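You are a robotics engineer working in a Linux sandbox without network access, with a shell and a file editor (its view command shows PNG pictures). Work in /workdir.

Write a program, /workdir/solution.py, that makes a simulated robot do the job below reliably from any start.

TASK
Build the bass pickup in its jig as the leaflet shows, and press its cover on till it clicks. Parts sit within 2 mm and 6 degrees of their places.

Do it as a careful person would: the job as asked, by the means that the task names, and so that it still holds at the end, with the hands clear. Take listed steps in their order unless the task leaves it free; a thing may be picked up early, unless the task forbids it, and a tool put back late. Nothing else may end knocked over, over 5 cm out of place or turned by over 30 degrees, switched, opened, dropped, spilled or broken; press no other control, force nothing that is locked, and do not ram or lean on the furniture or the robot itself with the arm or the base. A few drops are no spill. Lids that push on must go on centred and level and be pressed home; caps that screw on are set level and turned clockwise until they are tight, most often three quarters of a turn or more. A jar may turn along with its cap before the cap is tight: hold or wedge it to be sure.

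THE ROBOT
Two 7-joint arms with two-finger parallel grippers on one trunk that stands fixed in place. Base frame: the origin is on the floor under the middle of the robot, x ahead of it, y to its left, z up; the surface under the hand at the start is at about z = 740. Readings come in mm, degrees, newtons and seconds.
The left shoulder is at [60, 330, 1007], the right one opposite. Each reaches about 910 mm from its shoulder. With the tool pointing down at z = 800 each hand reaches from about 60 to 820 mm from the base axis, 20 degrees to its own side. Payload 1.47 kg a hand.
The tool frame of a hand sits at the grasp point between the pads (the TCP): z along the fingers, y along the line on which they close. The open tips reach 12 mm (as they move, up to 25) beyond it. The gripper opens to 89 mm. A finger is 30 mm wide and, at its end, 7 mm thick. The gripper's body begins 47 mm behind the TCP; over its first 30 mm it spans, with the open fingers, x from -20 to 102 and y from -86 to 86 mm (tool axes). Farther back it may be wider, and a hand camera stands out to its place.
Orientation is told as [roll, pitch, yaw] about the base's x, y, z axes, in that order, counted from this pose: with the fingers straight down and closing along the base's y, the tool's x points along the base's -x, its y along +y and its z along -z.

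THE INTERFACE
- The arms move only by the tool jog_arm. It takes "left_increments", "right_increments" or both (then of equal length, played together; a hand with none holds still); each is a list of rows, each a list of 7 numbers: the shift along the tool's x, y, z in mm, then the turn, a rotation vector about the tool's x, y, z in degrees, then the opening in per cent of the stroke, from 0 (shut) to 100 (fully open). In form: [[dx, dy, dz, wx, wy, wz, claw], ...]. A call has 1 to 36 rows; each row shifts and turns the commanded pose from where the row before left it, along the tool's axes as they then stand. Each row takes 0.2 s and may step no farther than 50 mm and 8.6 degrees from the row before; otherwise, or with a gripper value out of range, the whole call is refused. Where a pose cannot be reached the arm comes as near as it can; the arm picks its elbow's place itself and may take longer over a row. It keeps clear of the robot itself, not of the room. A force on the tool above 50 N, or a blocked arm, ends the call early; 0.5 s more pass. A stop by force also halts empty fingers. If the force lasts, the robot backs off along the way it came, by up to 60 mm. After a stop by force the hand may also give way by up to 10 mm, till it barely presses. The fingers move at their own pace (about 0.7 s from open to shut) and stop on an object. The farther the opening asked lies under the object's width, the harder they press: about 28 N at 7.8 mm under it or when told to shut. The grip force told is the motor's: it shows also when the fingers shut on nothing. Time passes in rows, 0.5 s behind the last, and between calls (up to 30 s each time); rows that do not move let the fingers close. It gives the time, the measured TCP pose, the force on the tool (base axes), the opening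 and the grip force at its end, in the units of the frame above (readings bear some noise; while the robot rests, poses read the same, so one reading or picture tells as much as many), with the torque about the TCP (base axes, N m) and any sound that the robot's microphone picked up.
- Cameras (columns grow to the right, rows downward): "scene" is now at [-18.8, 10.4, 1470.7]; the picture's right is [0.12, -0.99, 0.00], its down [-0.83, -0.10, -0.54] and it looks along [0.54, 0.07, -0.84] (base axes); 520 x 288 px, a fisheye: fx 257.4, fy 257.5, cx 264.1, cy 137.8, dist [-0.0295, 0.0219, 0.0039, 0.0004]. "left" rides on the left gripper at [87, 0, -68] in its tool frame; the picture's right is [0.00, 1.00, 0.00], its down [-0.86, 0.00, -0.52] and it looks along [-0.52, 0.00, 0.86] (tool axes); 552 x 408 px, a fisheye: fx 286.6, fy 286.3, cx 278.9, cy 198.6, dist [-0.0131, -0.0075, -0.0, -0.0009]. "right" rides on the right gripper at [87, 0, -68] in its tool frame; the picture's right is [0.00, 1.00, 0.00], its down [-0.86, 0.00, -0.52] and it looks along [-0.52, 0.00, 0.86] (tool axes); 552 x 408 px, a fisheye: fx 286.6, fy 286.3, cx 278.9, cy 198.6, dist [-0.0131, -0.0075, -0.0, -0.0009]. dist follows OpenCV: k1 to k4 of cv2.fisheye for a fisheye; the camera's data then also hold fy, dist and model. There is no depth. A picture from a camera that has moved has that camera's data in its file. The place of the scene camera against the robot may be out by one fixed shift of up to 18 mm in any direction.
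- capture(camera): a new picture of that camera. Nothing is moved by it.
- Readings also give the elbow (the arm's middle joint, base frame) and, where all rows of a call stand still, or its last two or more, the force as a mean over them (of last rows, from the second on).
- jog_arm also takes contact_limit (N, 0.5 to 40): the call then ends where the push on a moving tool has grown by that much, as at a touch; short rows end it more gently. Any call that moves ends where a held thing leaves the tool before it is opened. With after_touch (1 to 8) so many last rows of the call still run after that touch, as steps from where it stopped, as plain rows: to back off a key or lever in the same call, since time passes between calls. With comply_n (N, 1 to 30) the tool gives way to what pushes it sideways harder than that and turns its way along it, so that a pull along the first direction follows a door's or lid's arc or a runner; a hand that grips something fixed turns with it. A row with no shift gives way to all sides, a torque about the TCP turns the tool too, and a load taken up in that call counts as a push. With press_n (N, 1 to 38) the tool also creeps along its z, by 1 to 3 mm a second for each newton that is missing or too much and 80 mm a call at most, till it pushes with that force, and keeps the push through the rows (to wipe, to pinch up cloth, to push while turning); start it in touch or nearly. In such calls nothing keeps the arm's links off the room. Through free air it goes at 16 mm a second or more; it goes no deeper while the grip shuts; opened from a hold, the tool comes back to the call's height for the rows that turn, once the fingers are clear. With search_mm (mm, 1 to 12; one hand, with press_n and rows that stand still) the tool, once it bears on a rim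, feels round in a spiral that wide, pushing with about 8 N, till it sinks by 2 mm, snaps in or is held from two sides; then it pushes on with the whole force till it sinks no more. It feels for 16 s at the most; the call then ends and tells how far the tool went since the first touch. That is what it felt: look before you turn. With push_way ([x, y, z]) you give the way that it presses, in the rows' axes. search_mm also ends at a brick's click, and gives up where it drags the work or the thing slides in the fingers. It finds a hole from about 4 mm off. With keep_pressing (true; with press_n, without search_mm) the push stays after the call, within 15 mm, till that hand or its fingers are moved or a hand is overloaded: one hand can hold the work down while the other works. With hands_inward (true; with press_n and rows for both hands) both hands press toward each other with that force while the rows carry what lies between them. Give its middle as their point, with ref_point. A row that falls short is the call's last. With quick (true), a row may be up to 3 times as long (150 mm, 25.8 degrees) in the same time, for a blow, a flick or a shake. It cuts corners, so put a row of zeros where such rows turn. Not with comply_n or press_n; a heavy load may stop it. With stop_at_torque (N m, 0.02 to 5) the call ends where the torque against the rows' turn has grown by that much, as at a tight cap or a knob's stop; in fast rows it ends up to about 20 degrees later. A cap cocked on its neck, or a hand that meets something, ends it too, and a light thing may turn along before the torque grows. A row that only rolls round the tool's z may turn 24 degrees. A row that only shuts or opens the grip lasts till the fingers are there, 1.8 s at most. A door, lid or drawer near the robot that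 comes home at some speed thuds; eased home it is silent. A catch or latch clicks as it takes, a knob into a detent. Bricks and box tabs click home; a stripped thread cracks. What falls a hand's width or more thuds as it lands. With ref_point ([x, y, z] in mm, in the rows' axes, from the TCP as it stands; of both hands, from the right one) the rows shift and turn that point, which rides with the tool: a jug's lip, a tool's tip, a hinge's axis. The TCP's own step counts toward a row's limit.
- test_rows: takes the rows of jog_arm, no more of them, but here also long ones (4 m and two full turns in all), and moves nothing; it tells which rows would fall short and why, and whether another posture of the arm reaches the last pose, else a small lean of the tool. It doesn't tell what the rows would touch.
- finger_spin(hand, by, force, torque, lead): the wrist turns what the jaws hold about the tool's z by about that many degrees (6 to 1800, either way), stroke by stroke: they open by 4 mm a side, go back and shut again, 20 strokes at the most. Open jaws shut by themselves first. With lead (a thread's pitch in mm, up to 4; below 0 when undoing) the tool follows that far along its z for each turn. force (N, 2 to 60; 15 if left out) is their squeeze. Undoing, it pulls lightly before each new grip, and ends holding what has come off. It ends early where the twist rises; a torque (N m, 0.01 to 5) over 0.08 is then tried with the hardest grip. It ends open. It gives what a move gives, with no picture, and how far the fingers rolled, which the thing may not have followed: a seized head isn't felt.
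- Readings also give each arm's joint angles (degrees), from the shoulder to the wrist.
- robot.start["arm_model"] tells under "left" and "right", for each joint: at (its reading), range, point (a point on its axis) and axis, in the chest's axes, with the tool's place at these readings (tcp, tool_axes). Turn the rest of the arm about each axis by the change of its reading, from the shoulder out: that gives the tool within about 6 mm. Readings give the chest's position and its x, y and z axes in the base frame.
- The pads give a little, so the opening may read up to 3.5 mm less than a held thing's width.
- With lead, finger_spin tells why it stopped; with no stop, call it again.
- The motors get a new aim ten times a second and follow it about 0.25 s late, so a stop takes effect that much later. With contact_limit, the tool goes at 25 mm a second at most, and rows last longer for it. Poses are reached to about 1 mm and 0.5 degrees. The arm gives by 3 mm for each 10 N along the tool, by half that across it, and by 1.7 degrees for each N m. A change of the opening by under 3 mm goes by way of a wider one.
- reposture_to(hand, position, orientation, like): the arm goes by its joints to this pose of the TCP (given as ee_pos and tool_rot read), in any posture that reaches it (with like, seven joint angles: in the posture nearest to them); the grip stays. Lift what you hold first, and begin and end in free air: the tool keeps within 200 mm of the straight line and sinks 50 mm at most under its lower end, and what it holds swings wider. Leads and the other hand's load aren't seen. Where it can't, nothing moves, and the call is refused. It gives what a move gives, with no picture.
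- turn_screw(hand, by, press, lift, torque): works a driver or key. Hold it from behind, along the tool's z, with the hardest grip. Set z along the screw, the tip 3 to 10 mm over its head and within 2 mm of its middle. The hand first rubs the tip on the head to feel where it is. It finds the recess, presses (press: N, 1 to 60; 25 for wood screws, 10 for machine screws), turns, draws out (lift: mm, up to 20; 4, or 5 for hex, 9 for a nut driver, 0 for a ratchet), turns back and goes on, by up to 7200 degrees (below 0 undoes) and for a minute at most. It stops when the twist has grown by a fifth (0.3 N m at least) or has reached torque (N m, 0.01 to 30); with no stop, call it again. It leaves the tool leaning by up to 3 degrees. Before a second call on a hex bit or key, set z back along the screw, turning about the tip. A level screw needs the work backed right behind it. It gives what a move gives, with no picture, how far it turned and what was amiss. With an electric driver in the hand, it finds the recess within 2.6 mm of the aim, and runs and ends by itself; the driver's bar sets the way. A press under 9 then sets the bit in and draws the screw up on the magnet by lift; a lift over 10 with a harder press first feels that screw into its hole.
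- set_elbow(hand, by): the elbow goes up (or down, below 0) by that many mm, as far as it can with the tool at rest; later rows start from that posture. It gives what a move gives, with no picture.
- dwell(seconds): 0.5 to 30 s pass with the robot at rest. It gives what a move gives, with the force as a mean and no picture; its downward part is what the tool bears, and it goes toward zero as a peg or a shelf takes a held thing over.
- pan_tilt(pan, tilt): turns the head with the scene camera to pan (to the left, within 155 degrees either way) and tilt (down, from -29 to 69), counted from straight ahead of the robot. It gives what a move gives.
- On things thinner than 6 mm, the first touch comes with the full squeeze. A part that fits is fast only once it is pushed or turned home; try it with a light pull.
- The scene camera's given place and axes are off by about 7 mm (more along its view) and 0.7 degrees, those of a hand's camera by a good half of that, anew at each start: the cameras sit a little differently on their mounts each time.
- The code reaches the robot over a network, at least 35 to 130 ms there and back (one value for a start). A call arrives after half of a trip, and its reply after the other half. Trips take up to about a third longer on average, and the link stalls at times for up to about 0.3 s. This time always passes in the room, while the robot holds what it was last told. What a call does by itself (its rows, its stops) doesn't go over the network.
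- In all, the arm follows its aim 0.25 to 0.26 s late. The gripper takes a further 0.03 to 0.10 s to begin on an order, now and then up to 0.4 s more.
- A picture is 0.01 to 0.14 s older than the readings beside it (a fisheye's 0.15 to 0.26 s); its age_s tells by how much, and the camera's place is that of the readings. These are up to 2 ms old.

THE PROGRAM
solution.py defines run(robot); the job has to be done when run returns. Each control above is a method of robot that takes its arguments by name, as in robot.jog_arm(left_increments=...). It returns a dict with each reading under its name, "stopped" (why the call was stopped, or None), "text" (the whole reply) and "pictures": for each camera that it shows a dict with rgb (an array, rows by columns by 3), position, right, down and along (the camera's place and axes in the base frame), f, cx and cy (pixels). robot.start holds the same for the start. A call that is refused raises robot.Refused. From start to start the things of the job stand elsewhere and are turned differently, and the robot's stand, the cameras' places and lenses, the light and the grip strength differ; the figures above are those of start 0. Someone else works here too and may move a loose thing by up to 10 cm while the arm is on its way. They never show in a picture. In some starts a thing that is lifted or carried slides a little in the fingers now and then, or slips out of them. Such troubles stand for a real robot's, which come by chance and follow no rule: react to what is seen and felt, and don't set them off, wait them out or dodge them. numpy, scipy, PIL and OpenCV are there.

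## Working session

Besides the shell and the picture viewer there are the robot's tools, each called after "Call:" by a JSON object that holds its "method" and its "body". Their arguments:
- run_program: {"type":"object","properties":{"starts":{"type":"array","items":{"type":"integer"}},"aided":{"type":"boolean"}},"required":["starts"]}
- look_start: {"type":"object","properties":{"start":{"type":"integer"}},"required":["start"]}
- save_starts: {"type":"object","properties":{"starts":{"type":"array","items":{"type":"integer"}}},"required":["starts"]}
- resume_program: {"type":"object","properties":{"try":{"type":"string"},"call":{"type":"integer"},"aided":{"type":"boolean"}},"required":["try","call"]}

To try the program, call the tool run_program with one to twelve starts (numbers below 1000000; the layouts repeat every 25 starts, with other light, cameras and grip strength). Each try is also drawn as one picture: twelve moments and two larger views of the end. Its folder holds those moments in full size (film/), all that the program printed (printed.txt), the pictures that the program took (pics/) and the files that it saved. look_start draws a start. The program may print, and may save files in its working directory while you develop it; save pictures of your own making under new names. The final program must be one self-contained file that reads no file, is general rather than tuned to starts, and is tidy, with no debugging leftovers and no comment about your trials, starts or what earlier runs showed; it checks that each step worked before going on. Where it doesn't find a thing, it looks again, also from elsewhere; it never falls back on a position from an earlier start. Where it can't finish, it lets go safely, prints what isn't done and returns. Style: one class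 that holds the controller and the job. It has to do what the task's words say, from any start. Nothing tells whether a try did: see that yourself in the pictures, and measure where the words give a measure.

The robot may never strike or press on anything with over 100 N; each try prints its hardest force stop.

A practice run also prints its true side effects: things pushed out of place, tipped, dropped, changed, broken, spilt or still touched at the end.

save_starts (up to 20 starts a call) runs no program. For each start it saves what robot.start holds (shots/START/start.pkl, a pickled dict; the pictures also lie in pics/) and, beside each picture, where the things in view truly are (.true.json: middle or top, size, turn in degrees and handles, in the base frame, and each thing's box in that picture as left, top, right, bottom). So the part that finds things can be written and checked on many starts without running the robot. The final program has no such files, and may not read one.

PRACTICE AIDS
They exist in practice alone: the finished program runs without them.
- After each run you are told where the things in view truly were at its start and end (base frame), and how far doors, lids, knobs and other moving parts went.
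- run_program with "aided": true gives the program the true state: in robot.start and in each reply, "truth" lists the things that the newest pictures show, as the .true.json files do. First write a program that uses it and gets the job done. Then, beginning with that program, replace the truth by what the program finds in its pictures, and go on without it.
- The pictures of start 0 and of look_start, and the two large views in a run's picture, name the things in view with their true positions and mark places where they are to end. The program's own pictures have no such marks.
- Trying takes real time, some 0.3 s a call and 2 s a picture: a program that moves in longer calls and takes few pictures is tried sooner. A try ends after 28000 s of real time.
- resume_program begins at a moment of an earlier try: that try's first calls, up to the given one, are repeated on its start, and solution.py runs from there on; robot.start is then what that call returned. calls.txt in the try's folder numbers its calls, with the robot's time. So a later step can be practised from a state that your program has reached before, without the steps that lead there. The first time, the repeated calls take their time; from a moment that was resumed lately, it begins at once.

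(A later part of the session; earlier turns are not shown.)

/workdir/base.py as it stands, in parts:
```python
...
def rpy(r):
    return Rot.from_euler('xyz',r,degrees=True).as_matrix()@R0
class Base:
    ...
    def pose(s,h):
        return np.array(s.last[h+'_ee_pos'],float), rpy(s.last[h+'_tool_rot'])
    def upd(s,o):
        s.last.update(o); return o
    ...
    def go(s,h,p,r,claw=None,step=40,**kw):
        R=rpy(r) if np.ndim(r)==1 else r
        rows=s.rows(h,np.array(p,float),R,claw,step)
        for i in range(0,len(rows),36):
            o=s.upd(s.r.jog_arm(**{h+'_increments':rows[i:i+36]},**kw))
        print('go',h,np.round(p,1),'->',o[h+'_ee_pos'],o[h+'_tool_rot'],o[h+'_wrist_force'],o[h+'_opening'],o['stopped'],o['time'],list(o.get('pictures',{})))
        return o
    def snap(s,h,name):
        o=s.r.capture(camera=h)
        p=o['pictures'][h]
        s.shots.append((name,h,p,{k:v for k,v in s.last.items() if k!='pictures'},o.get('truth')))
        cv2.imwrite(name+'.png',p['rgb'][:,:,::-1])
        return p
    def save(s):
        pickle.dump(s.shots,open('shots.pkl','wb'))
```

View /workdir/v/m.png

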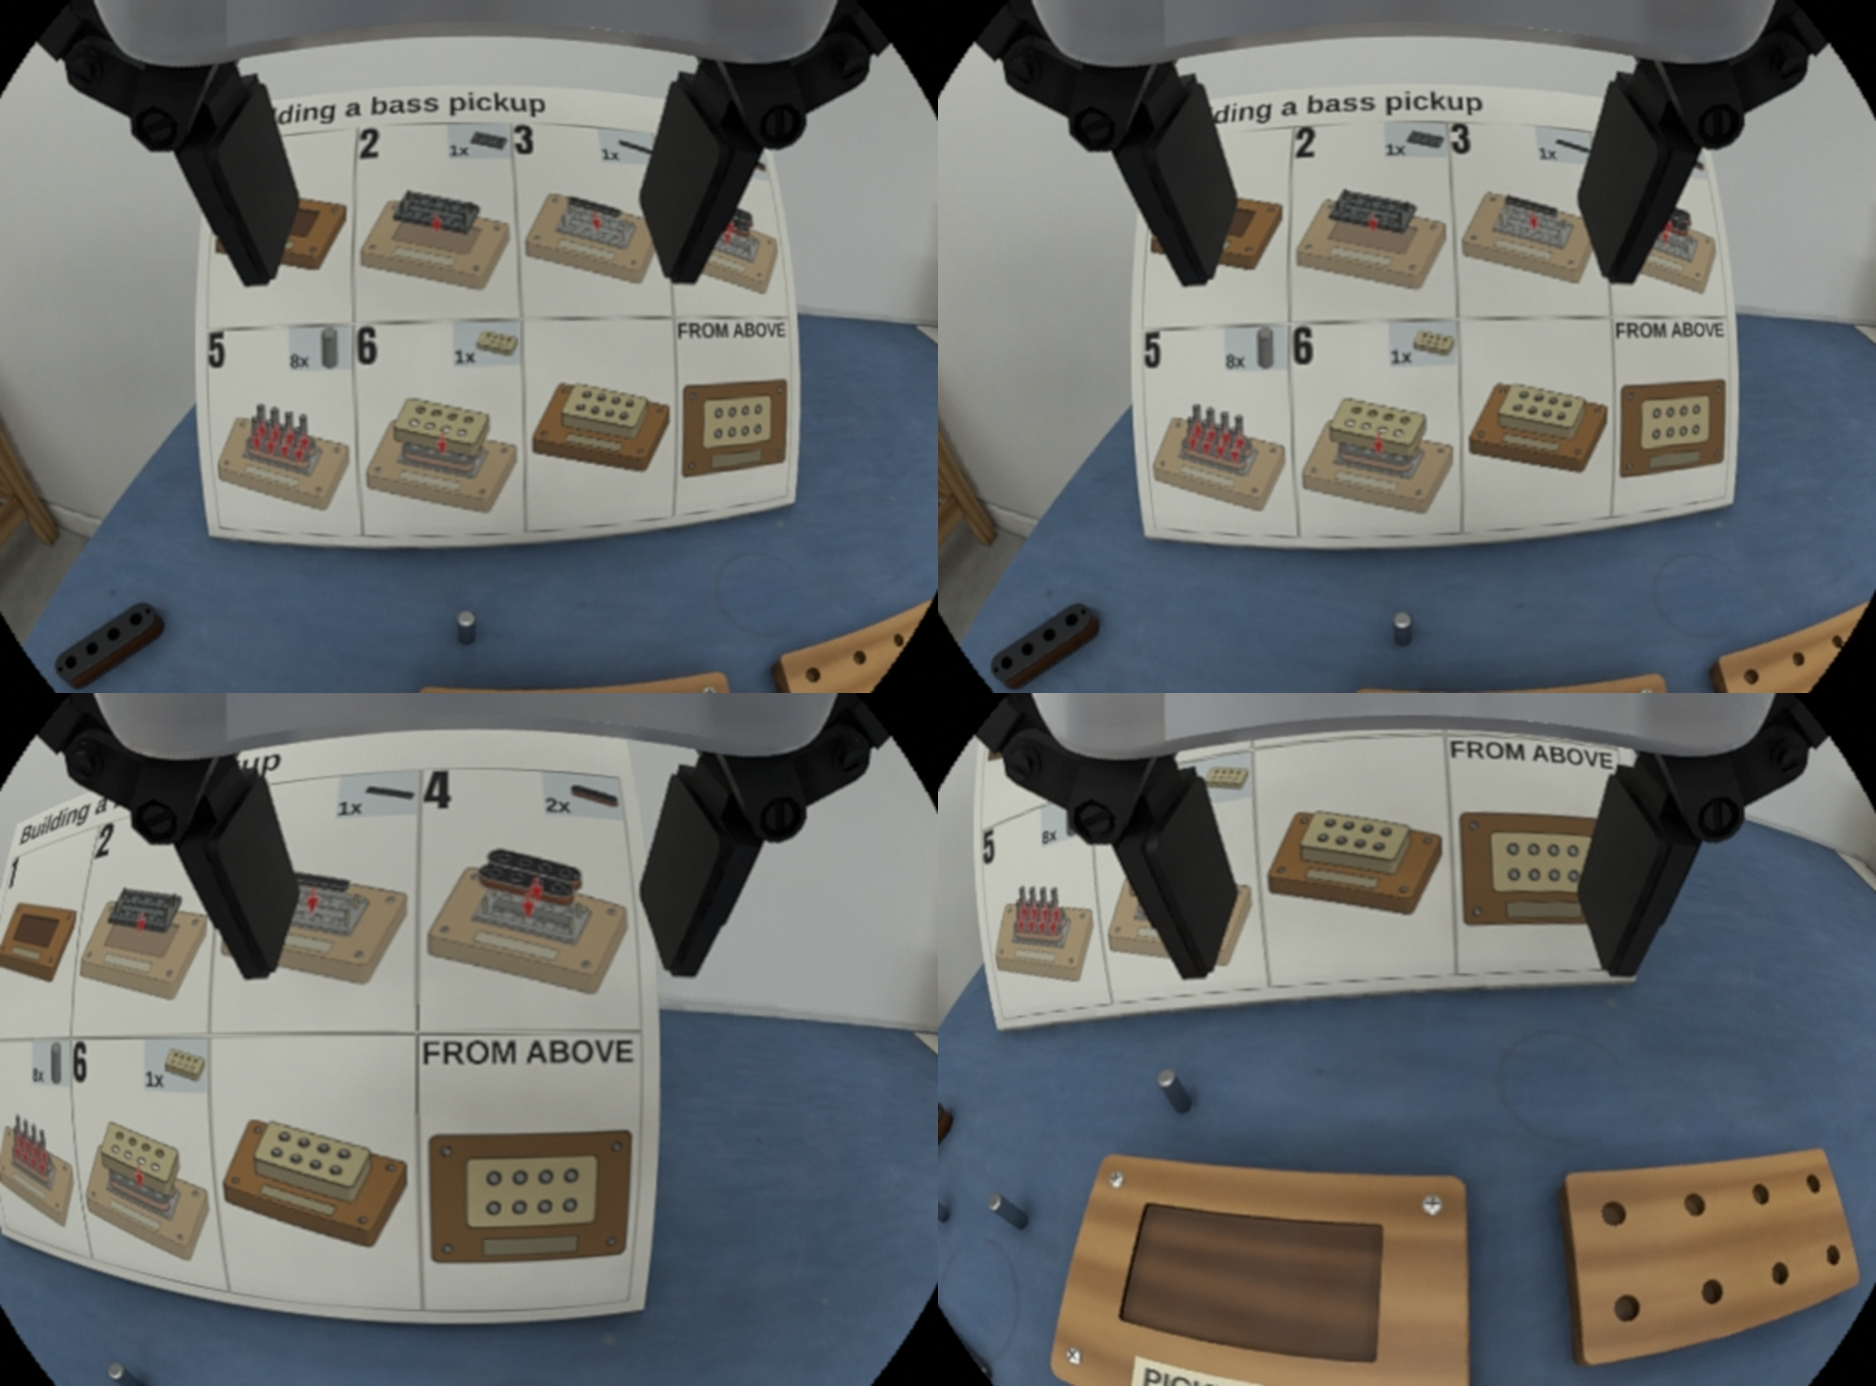

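View /workdir/v/m2.png

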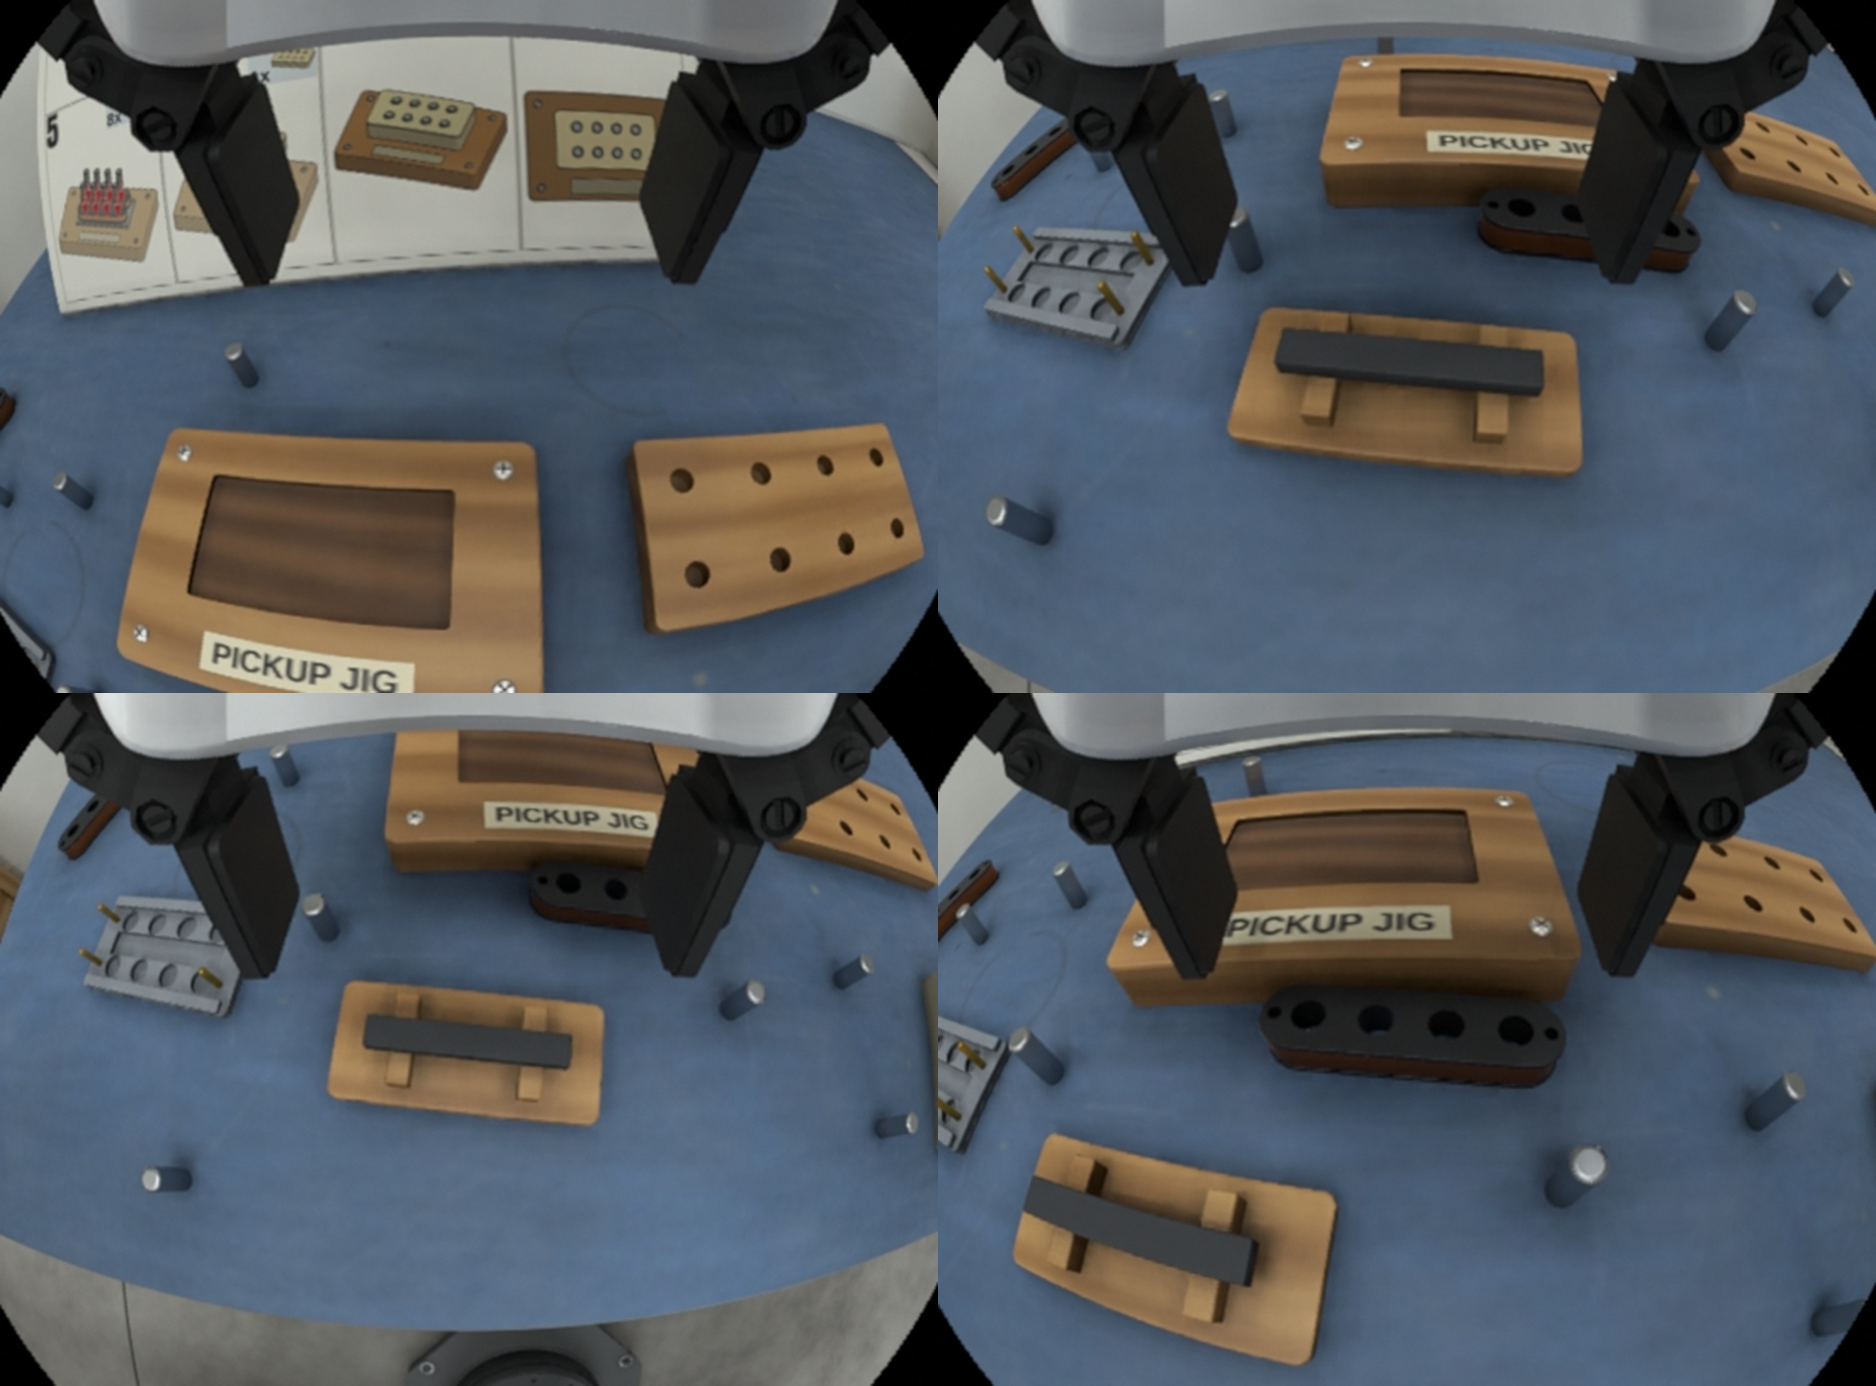

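View /workdir/v/m3.png

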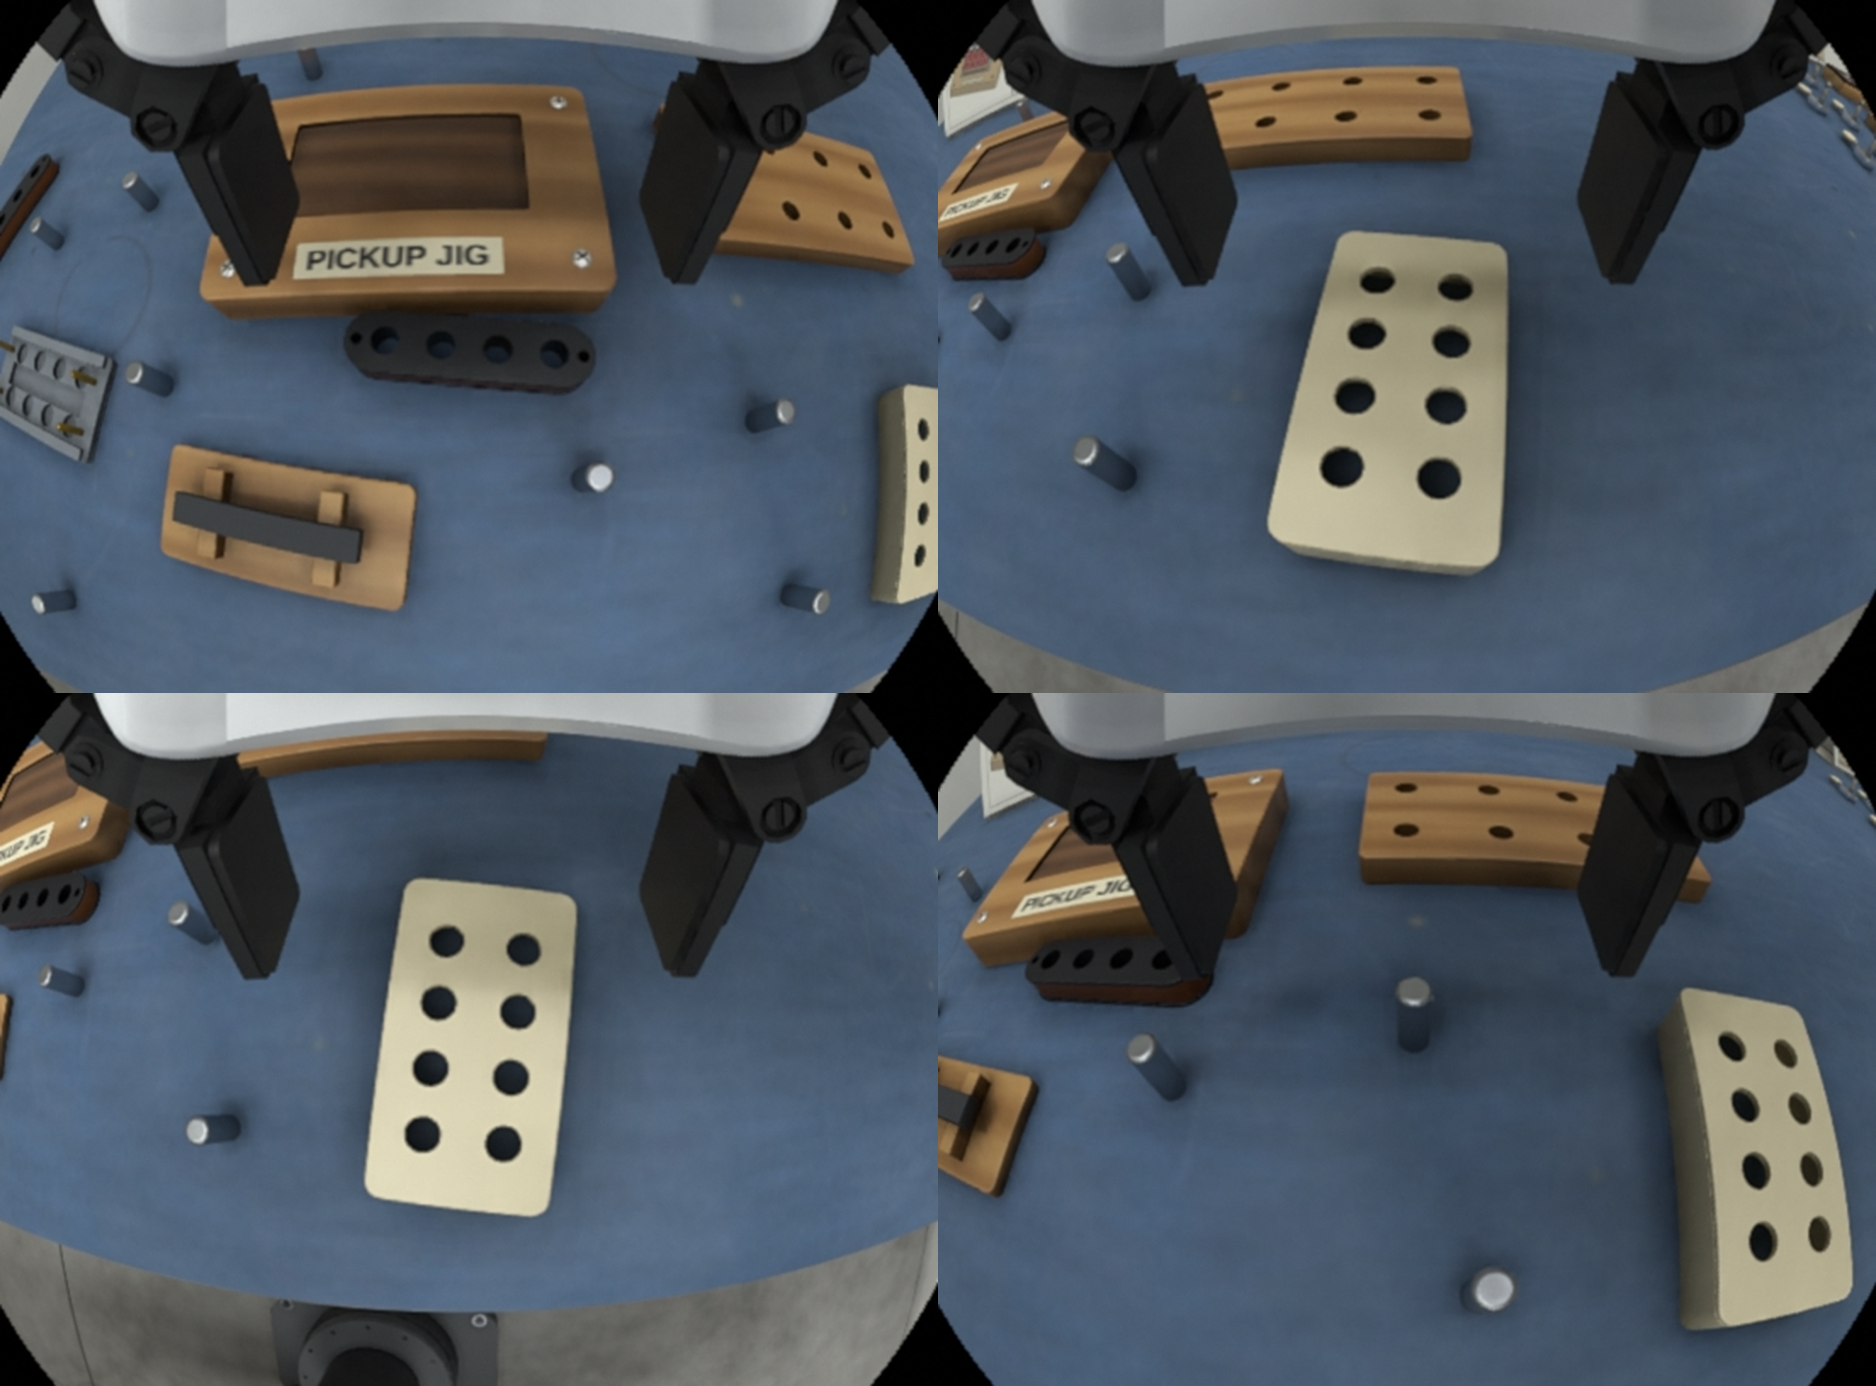

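View /workdir/v/m4.png

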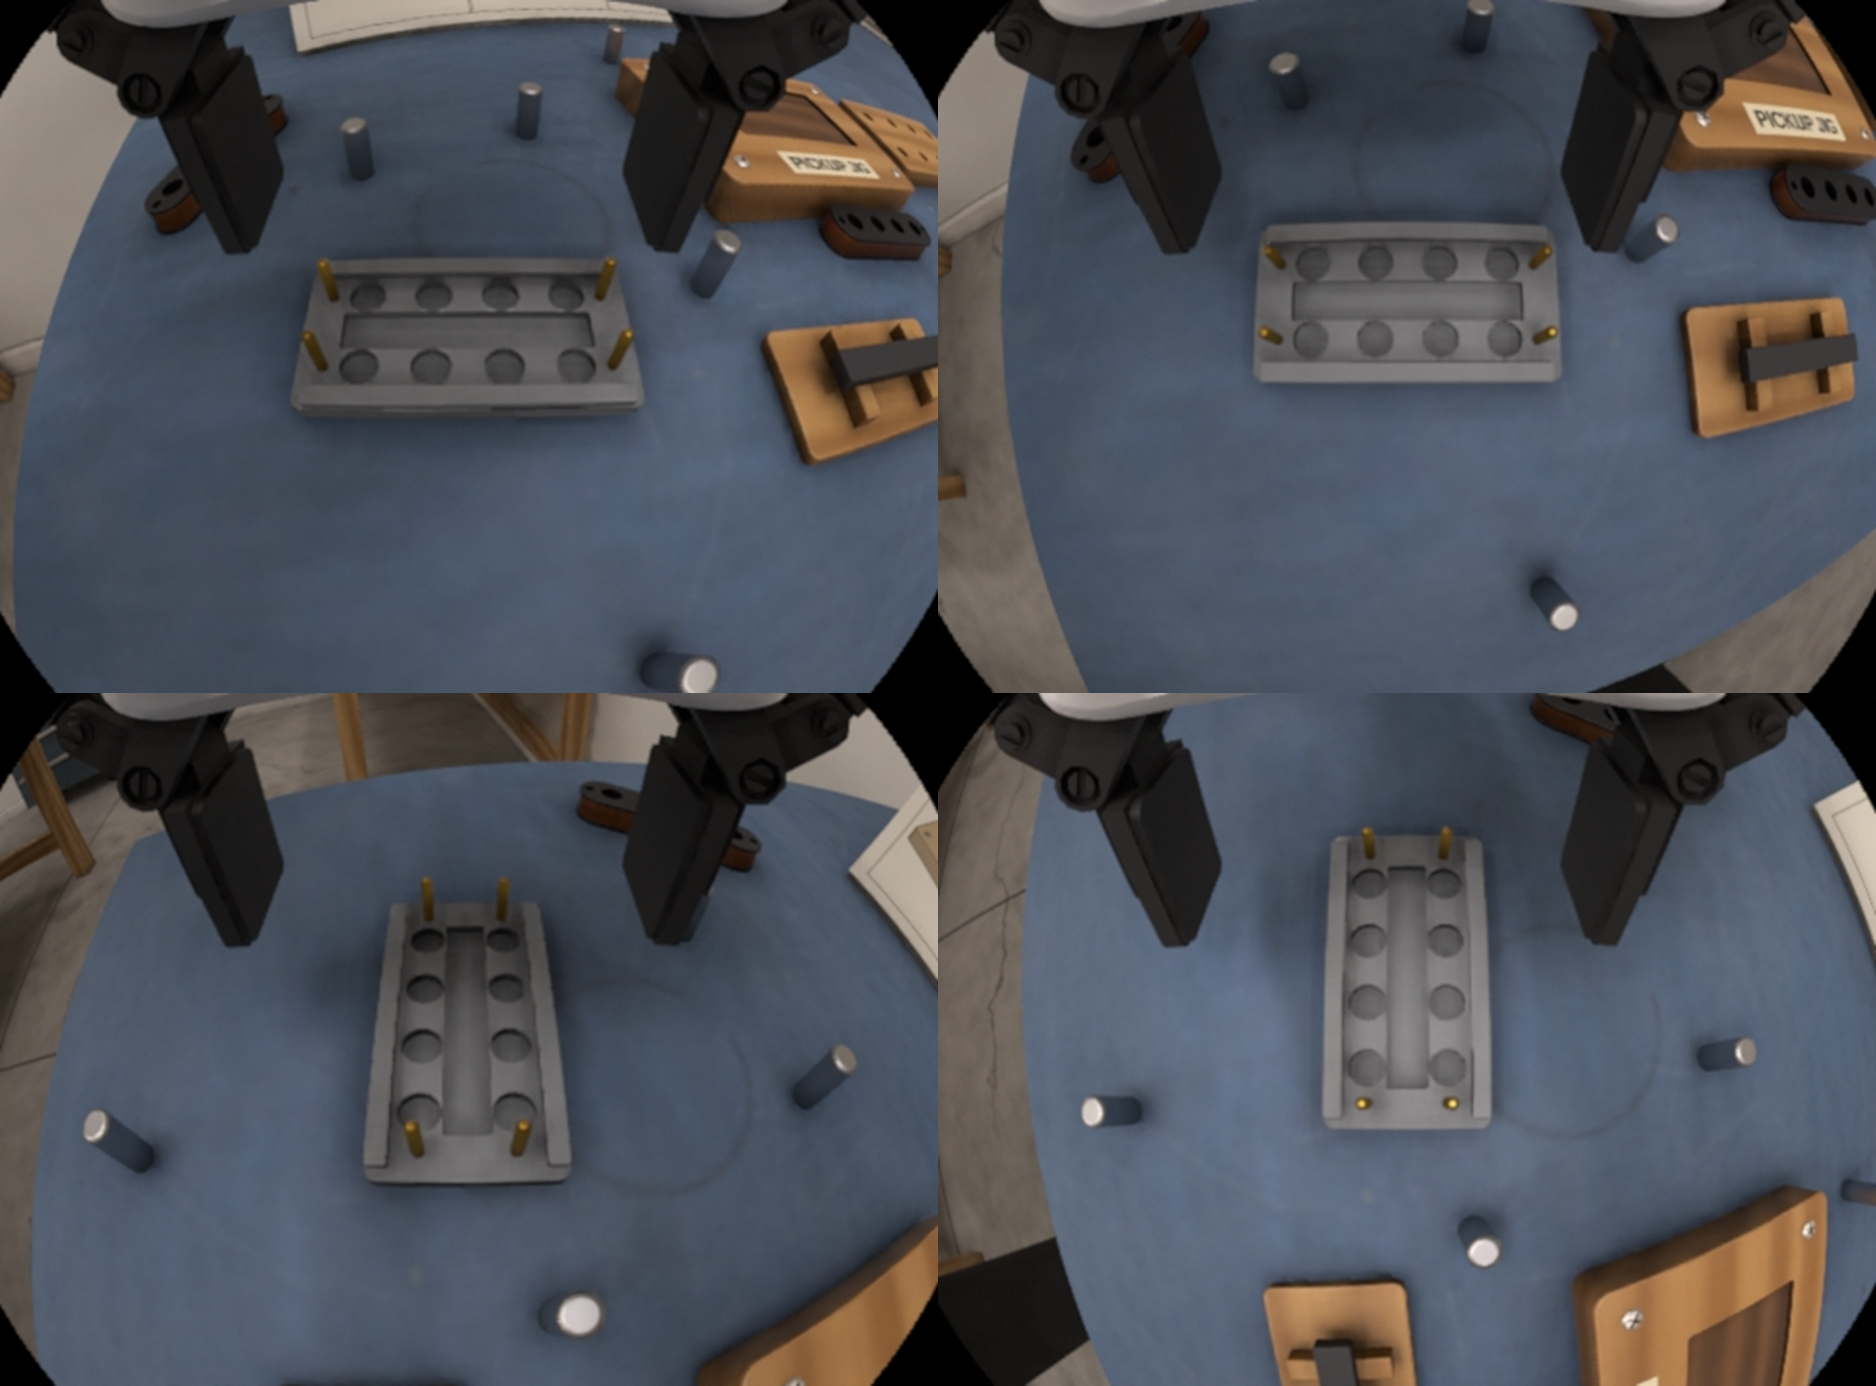

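View /workdir/runs/003_start0/film.png

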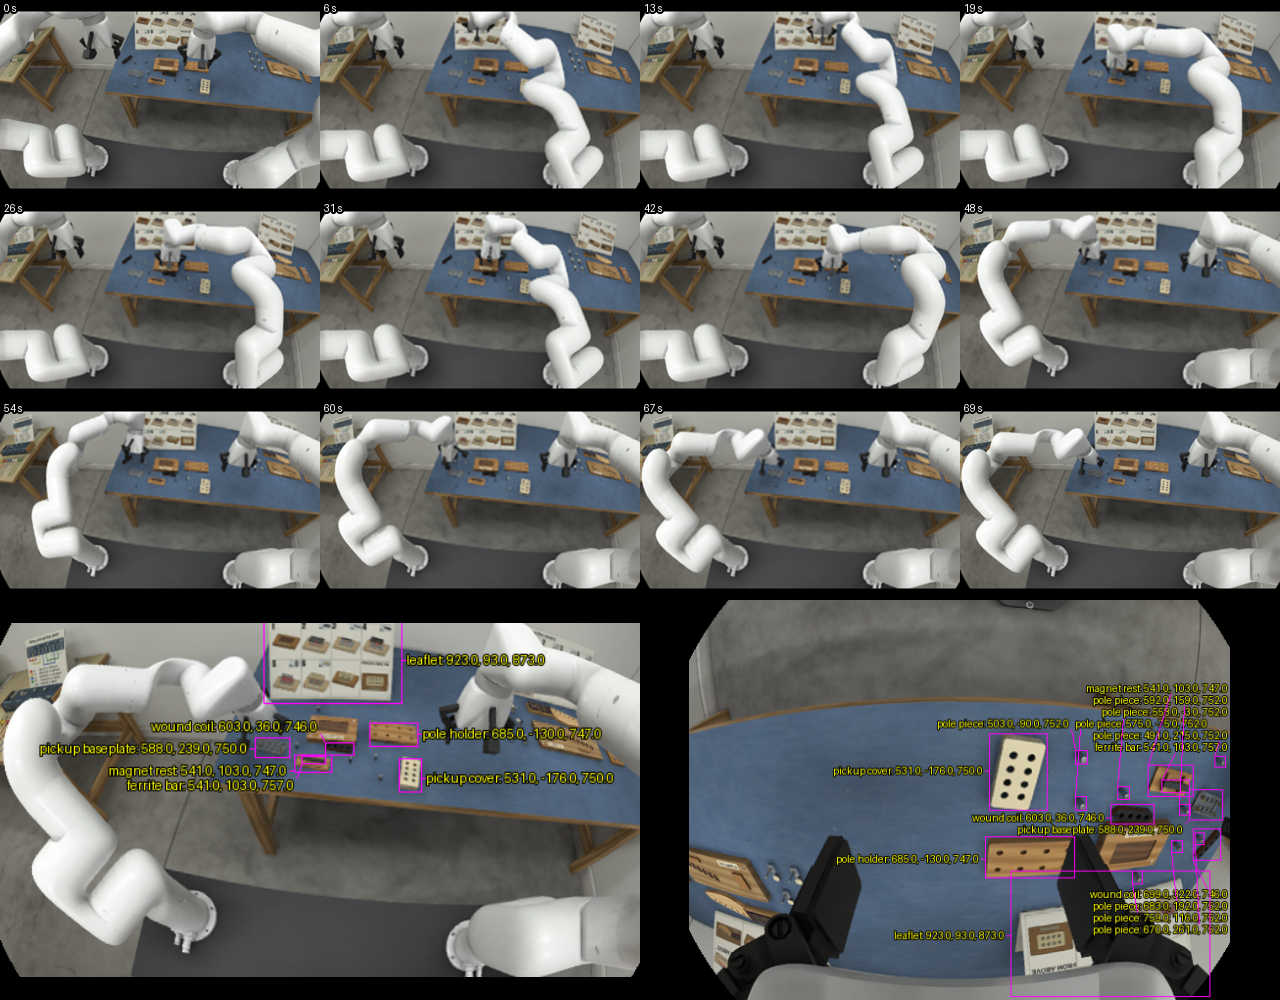

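```bash
cd /workdir; python3 - <<'E'
import pickle,numpy as np
from base import *
np.set_printoptions(precision=2,suppress=True,linewidth=200)
for n,h,p,l,t in pickle.load(open('runs/003_start0/shots.pkl','rb')):
    P=np.array(l[h+'_ee_pos']);R=rpy(l[h+'_tool_rot'])
    C=np.c_[p['right'],p['down'],p['along']]
    print(n,h,P,l[h+'_tool_rot'],R.T@(p['position']-P),np.degrees(Rot.from_matrix(R.T@C).as_rotvec()),p['age_s'],l[h+'_joint angles'])
print(p['position'],p['right'], repr(p['position'][0]))
E
grep -v '^\[' runs/003_start0/printed.txt | head -12
```

```text
b0 right [734.6 112.3 966.2] [0.2, -30.2, 3.1] [ 86.91  -0.25 -67.94] [-24.42 -24.43  87.53] 0.178 [36.4, 69.7, 7.7, 18.3, -25.5, 67.8, -141.1]
b1 right [736.7 110.7 964.7] [0.2, -30.2, 3.1] [ 86.85  -0.05 -68.02] [-24.38 -24.39  87.55] 0.191 [35.9, 68.6, 7.8, 20.7, -25.7, 66.7, -140.8]
b2 right [827.6 -39.4 940.5] [-0.3, -29.8, 5.2] [ 86.8   -0.29 -67.45] [-24.39 -24.39  87.58] 0.197 [19.5, 65.3, 11.4, 31.7, -22.7, 56.1, -155.2]
c0 right [734.1   5.4 865.7] [0.4, -9.0, 1.5] [ 87.15   0.   -67.57] [-24.43 -24.41  87.54] 0.204 [26.3, 73.9, 8.2, 19.0, -11.7, 79.1, -152.2]
c1 right [724.6   8.  859.2] [0.2, -7.1, 1.0] [ 86.77  -0.32 -67.34] [-24.44 -24.36  87.54] 0.19 [26.5, 74.0, 8.5, 19.3, -11.4, 80.5, -151.4]
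c2 right [559.9 103.5 791.6] [0.0, 0.2, 0.0] [ 87.13  -0.6  -66.8 ] [-24.29 -24.36  87.54] 0.208 [31.0, 50.3, 14.8, 73.2, -13.2, 58.3, -132.4]
c3 right [559.2 102.3 819.2] [0.1, 17.8, -0.1] [ 86.79  -0.29 -67.5 ] [-24.33 -24.43  87.52] 0.185 [32.7, 73.2, 18.2, 25.6, -5.9, 95.9, -139.5]
c4 right [609.7  36.  789.7] [0.2, -0.1, 0.4] [ 87.09   0.14 -67.35] [-24.4  -24.45  87.59] 0.18 [27.3, 49.2, 9.3, 74.6, -8.3, 56.7, -142.4]
c5 right [616.1  35.2 817.9] [-0.1, 15.0, -0.4] [ 86.74  -0.38 -67.55] [-24.42 -24.35  87.57] 0.208 [28.3, 74.9, 11.2, 21.6, -2.8, 96.6, -147.2]
c6 right [ 550.6 -176.6  799.6] [-0.1, 0.0, 0.1] [ 86.4   -0.17 -67.4 ] [-24.41 -24.43  87.59] 0.193 [10.2, 22.2, 7.5, 117.9, -4.5, 40.2, -159.5]
c7 right [ 557.9 -175.2  797.9] [0.2, 25.2, 0.2] [ 86.65   0.41 -67.42] [-24.25 -24.8   87.66] 0.194 [7.3, 41.3, 9.6, 85.6, 0.5, 77.8, -164.4]
c8 right [580.  -73.6 790.8] [0.0, -0.4, 0.2] [ 86.33  -0.3  -67.7 ] [-24.39 -24.4   87.59] 0.204 [17.4, 33.7, 10.2, 101.4, -8.1, 45.3, -148.6]
d0 left [602.6 238.5 790.5] [0.1, -0.2, -12.3] [ 85.84  -0.33 -68.  ] [-24.43 -24.41  87.64] 0.197 [140.9, -46.1, -123.0, 106.2, -47.7, 55.1, -152.5]
d1 left [610.4 238.2 790.5] [0.1, 25.1, -12.0] [ 85.93  -0.23 -68.41] [-24.42 -24.38  87.57] 0.196 [158.3, -66.5, -121.2, 67.3, -45.9, 96.9, -159.1]
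d2 left [588.5 250.3 789.3] [0.0, -0.4, 77.7] [ 87.54  -0.97 -68.41] [-24.39 -24.44  87.52] 0.214 [141.5, -40.5, -127.1, 110.6, -42.6, 50.8, -65.5]
d3 left [587.5 254.5 788.2] [0.2, 25.2, 78.2] [ 86.83  -0.93 -68.01] [-24.38 -24.39  87.59] 0.205 [126.9, -53.0, -118.8, 108.0, -26.4, 50.5, -85.5]
d4 left [581.4 238.9 789.3] [-0.1, -19.9, -12.0] [ 85.74  -0.39 -67.83] [-24.35 -24.38  87.61] 0.197 [124.9, -43.7, -116.2, 125.8, -77.3, 32.9, -129.9]
[479.9 260.2 823.9] [ 0.21  0.98 -0.  ] np.float64(479.9)
go left [ 380  420 1090] -> [379.6, 420.3, 1091.3] [-0.2, 0.0, 0.0] [-0.4, -0.4, 0.8] 89.0 None 1.4 []
go right [ 600   60 1000] -> [599.8, 57.6, 1000.4] [-0.2, -29.8, 0.0] [-0.8, 0.2, -0.8] 88.8 None 3.9 []
go right [830 150 940] -> [734.6, 112.3, 966.2] [0.2, -30.2, 3.1] [-0.2, 0.0, 0.4] 88.8 None 6.4 []
go right [830  50 940] -> [736.7, 110.7, 964.7] [0.2, -30.2, 3.1] [0.1, -0.3, 0.2] 88.8 None 7.3 []
go right [830 -40 940] -> [827.6, -39.4, 940.5] [-0.3, -29.8, 5.2] [0.4, 0.7, 0.4] 88.8 None 9.9 []
go right [700   0 940] -> [784.8, -26.9, 940.3] [0.4, -20.3, 3.2] [0.3, 0.2, 0.7] 88.8 None 11.2 []
go right [700  30 830] -> [762.4, -13.3, 911.3] [0.5, -15.1, 2.4] [-0.4, 0.6, -0.2] 88.8 None 12.9 []
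go right [700  30 800] -> [734.1, 5.4, 865.7] [0.4, -9.0, 1.5] [-0.2, -0.8, 0.2] 88.8 None 14.1 []
go right [700  30 830] -> [726.7, 7.7, 860.4] [0.3, -7.6, 1.0] [-0.4, -0.3, -0.3] 88.8 None 15.0 []
go right [720  30 840] -> [726.6, 7.6, 859.9] [0.3, -7.5, 1.1] [0.2, 0.1, 0.1] 88.8 None 15.7 []
go right [720  30 810] -> [724.6, 8.0, 859.2] [0.2, -7.1, 1.0] [-0.1, -0.8, -0.6] 88.8 None 16.5 []
go right [720  30 840] -> [723.8, 8.1, 858.9] [0.2, -7.0, 1.1] [-0.6, -0.5, -0.5] 88.8 None 17.4 []
```

```bash
cd /workdir; cat base.py > solution.py; cat >> solution.py <<'E'
def run(robot):
    np.set_printoptions(precision=2,suppress=True,linewidth=200)
    b=Base(robot)
    b.go('right',[400,-300,1000],[0,0,0])
    h='left'
    def pr(t,o): print(t,o[h+'_ee_pos'],o[h+'_tool_rot'],o[h+'_wrist_force'],o[h+'_joint angles'],o['time'])
    b.go(h,[600,100,850],[0,0,0])
    for i in range(4):
        pr('dwell',b.upd(robot.dwell(seconds=0.5)))
    p=b.snap(h,'t0');print(p['position'],p['along'])
    p=b.snap(h,'t1');print(p['position'],p['along'])
    for i in range(3):
        pr('zero',b.upd(robot.jog_arm(left_increments=[[0,0,0,0,0,0,100]])))
        p=b.snap(h,'z%d'%i);print(p['position'],p['along'])
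    for d in [0.2]*5+[-0.2]*5+[1,1,-1,-1,3,-3]:
        pr('y%+.1f'%d,b.upd(robot.jog_arm(left_increments=[[0,d,0,0,0,0,100]])))
        p=b.snap(h,'y%d'%len(b.shots));print(p['position'],p['along'])
    for d in [10,-10,10,-10,30,-30,30,-30]:
        pr('z%+.1f'%d,b.upd(robot.jog_arm(left_increments=[[0,0,d,0,0,0,100]]+[[0,0,0,0,0,0,100]]*2)))
        p=b.snap(h,'y%d'%len(b.shots));print(p['position'],p['along'])
    o=robot.test_rows(left_increments=[[-200,0,0,0,0,0,100]]); print(o)
    o=robot.test_rows(left_increments=[[0,0,0,0,0,90,100]]); print(o)
    o=robot.test_rows(left_increments=[[0,0,0,0,0,-90,100],[0,0,0,0,0,-90,100],[0,0,0,0,0,-90,100]]); print(o)
    o=robot.test_rows(left_increments=[[0,0,0,0,0,90,100],[0,0,0,0,0,90,100],[0,0,0,0,0,90,100]]); print(o)
    b.save()
E
```

```text
(no output)
```

Call:
{"method": "run_program", "body": {"starts": [0]}}

```text
start 0: the program ran to its end; ended at 38 s after 66 calls; force stops 0; side effects: none; picture: runs/004_start0/film.png
truly, at the start (base frame, mm): pickup baseplate middle [588.0, 239.0, 750.0], turned -102.0 degrees; ferrite bar middle [541.0, 103.0, 757.0], turned -96.0 degrees; wound coil middle [603.0, 36.0, 746.0], turned -95.0 degrees; wound coil middle [699.0, 322.0, 746.0], turned 147.0 degrees; pole piece middle [491.0, 215.0, 752.0], turned 129.0 degrees; pole piece middle [683.0, 192.0, 752.0], turned 156.0 degrees; pole piece middle [575.0, -75.0, 752.0], turned 37.0 degrees; pole piece middle [759.0, 116.0, 752.0], turned -86.0 degrees; pole piece middle [503.0, -90.0, 752.0], turned 81.0 degrees; pole piece middle [670.0, 261.0, 752.0], turned 5.0 degrees; pole piece middle [558.0, -3.0, 752.0], turned 38.0 degrees; pole piece middle [592.0, 159.0, 752.0], turned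 64.0 degrees; pickup cover middle [531.0, -176.0, 750.0], turned 173.0 degrees; magnet rest middle [541.0, 103.0, 747.0], turned -96.0 degrees; pole holder middle [685.0, -130.0, 747.0], turned -90.0 degrees
truly, at the end (base frame, mm): pickup baseplate middle [588.0, 239.0, 750.0], turned -102.0 degrees; ferrite bar middle [541.0, 103.0, 757.0], turned -96.0 degrees; wound coil middle [603.0, 36.0, 746.0], turned -95.0 degrees; wound coil middle [699.0, 322.0, 746.0], turned 147.0 degrees; pole piece middle [491.0, 215.0, 752.0], turned 129.0 degrees; pole piece middle [683.0, 192.0, 752.0], turned 156.0 degrees; pole piece middle [575.0, -75.0, 752.0], turned 37.0 degrees; pole piece middle [759.0, 116.0, 752.0], turned -86.0 degrees; pole piece middle [503.0, -90.0, 752.0], turned 81.0 degrees; pole piece middle [670.0, 261.0, 752.0], turned 5.0 degrees; pole piece middle [558.0, -3.0, 752.0], turned 38.0 degrees; pole piece middle [592.0, 159.0, 752.0], turned 64.0 degrees; pickup cover middle [531.0, -176.0, 750.0], turned 173.0 degrees; magnet rest middle [541.0, 103.0, 747.0], turned -96.0 degrees; pole holder middle [685.0, -130.0, 747.0], turned -90.0 degrees; leaflet middle [923.0, 93.0, 873.0], turned -84.0 degrees
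4.8  99.1 908.4] [ 0.52  0.   -0.86]
z-10.0 [600.5, 99.9, 849.8] [0.0, 0.0, 0.0] [-0.9, -0.1, -0.1] [54.2, 35.4, -38.2, 96.0, 25.2, 57.4, -172.6] 29.7
[514.5  99.2 918. ] [ 0.52  0.   -0.86]
z+10.0 [600.5, 100.7, 840.5] [0.0, 0.0, 0.0] [-0.2, 0.4, -0.1] [53.8, 36.2, -37.6, 96.4, 25.6, 56.3, -173.0] 31.0
[514.9  99.9 908.7] [ 0.52  0.   -0.86]
z-10.0 [600.1, 100.2, 850.8] [0.0, 0.0, 0.0] [-0.4, 0.2, -0.4] [54.0, 35.1, -37.9, 96.1, 24.8, 57.4, -172.5] 32.3
[514.5  99.8 919.1] [ 0.52 -0.   -0.86]
z+30.0 [600.2, 101.0, 819.8] [0.0, 0.0, 0.0] [-0.2, 0.1, 0.3] [50.2, 36.5, -32.7, 97.5, 23.7, 53.0, -171.9] 33.6
[514.5 100.6 887.9] [ 0.52  0.   -0.86]
z-30.0 [600.6, 100.7, 850.9] [0.0, 0.0, 0.1] [0.0, -0.3, 0.3] [50.4, 33.7, -33.4, 96.3, 21.5, 56.5, -170.5] 34.9
[514.6 100.3 919. ] [ 0.52 -0.   -0.86]
z+30.0 [599.5, 100.4, 820.7] [0.0, 0.0, 0.0] [-0.3, -0.4, 0.8] [49.3, 36.0, -31.5, 97.7, 22.7, 52.8, -171.2] 36.2
[513.9  99.8 888.9] [ 0.52  0.   -0.86]
z-30.0 [598.9, 100.6, 849.9] [0.0, 0.0, 0.0] [0.3, -0.1, 0.1] [51.0, 33.7, -33.9, 96.7, 21.8, 56.3, -170.7] 37.5
[513.  100.3 917.9] [ 0.52  0.   -0.86]
{'stopped': None, 'text': 'left hand would fall short: row 1 (row 1: the arm is stretched; short by 57.0 mm and 0.0 degrees; no clear posture reaches the last pose from here; it does with the tool turned by [0.0, -30.0, 0.0] degrees about the base axes)', 'left hand would fall short': 'row 1 (row 1: the arm is stretched; short by 57.0 mm and 0.0 degrees; no clear posture reaches the last pose from here; it does with the tool turned by [0.0, -30.0, 0.0] degrees about the base axes)', 'pictures': {}}
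{'stopped': None, 'text': 'left hand would fall short: row 1 (row 1: joint 7 at its end (1 is at the shoulder); short by 0.0 mm and 33.0 degrees; another posture of the arm reaches the last pose)', 'left hand would fall short': 'row 1 (row 1: joint 7 at its end (1 is at the shoulder); short by 0.0 mm and 33.0 degrees; another posture of the arm reaches the last pose)', 'pictures': {}}
{'stopped': None, 'text': 'every row is in reach', 'every row is in reach': '', 'pictures': {}}
{'stopped': None, 'text': 'left hand would fall short: row 1, 2, 3 (row 1: joint 7 at its end (1 is at the shoulder); short by 0.0 mm and 33.0 degrees; another posture of the arm reaches the last pose)', 'left hand would fall short': 'row 1, 2, 3 (row 1: joint 7 at its end (1 is at the shoulder); short by 0.0 mm and 33.0 degrees; another posture of the arm reaches the last pose)', 'pictures': {}}
```

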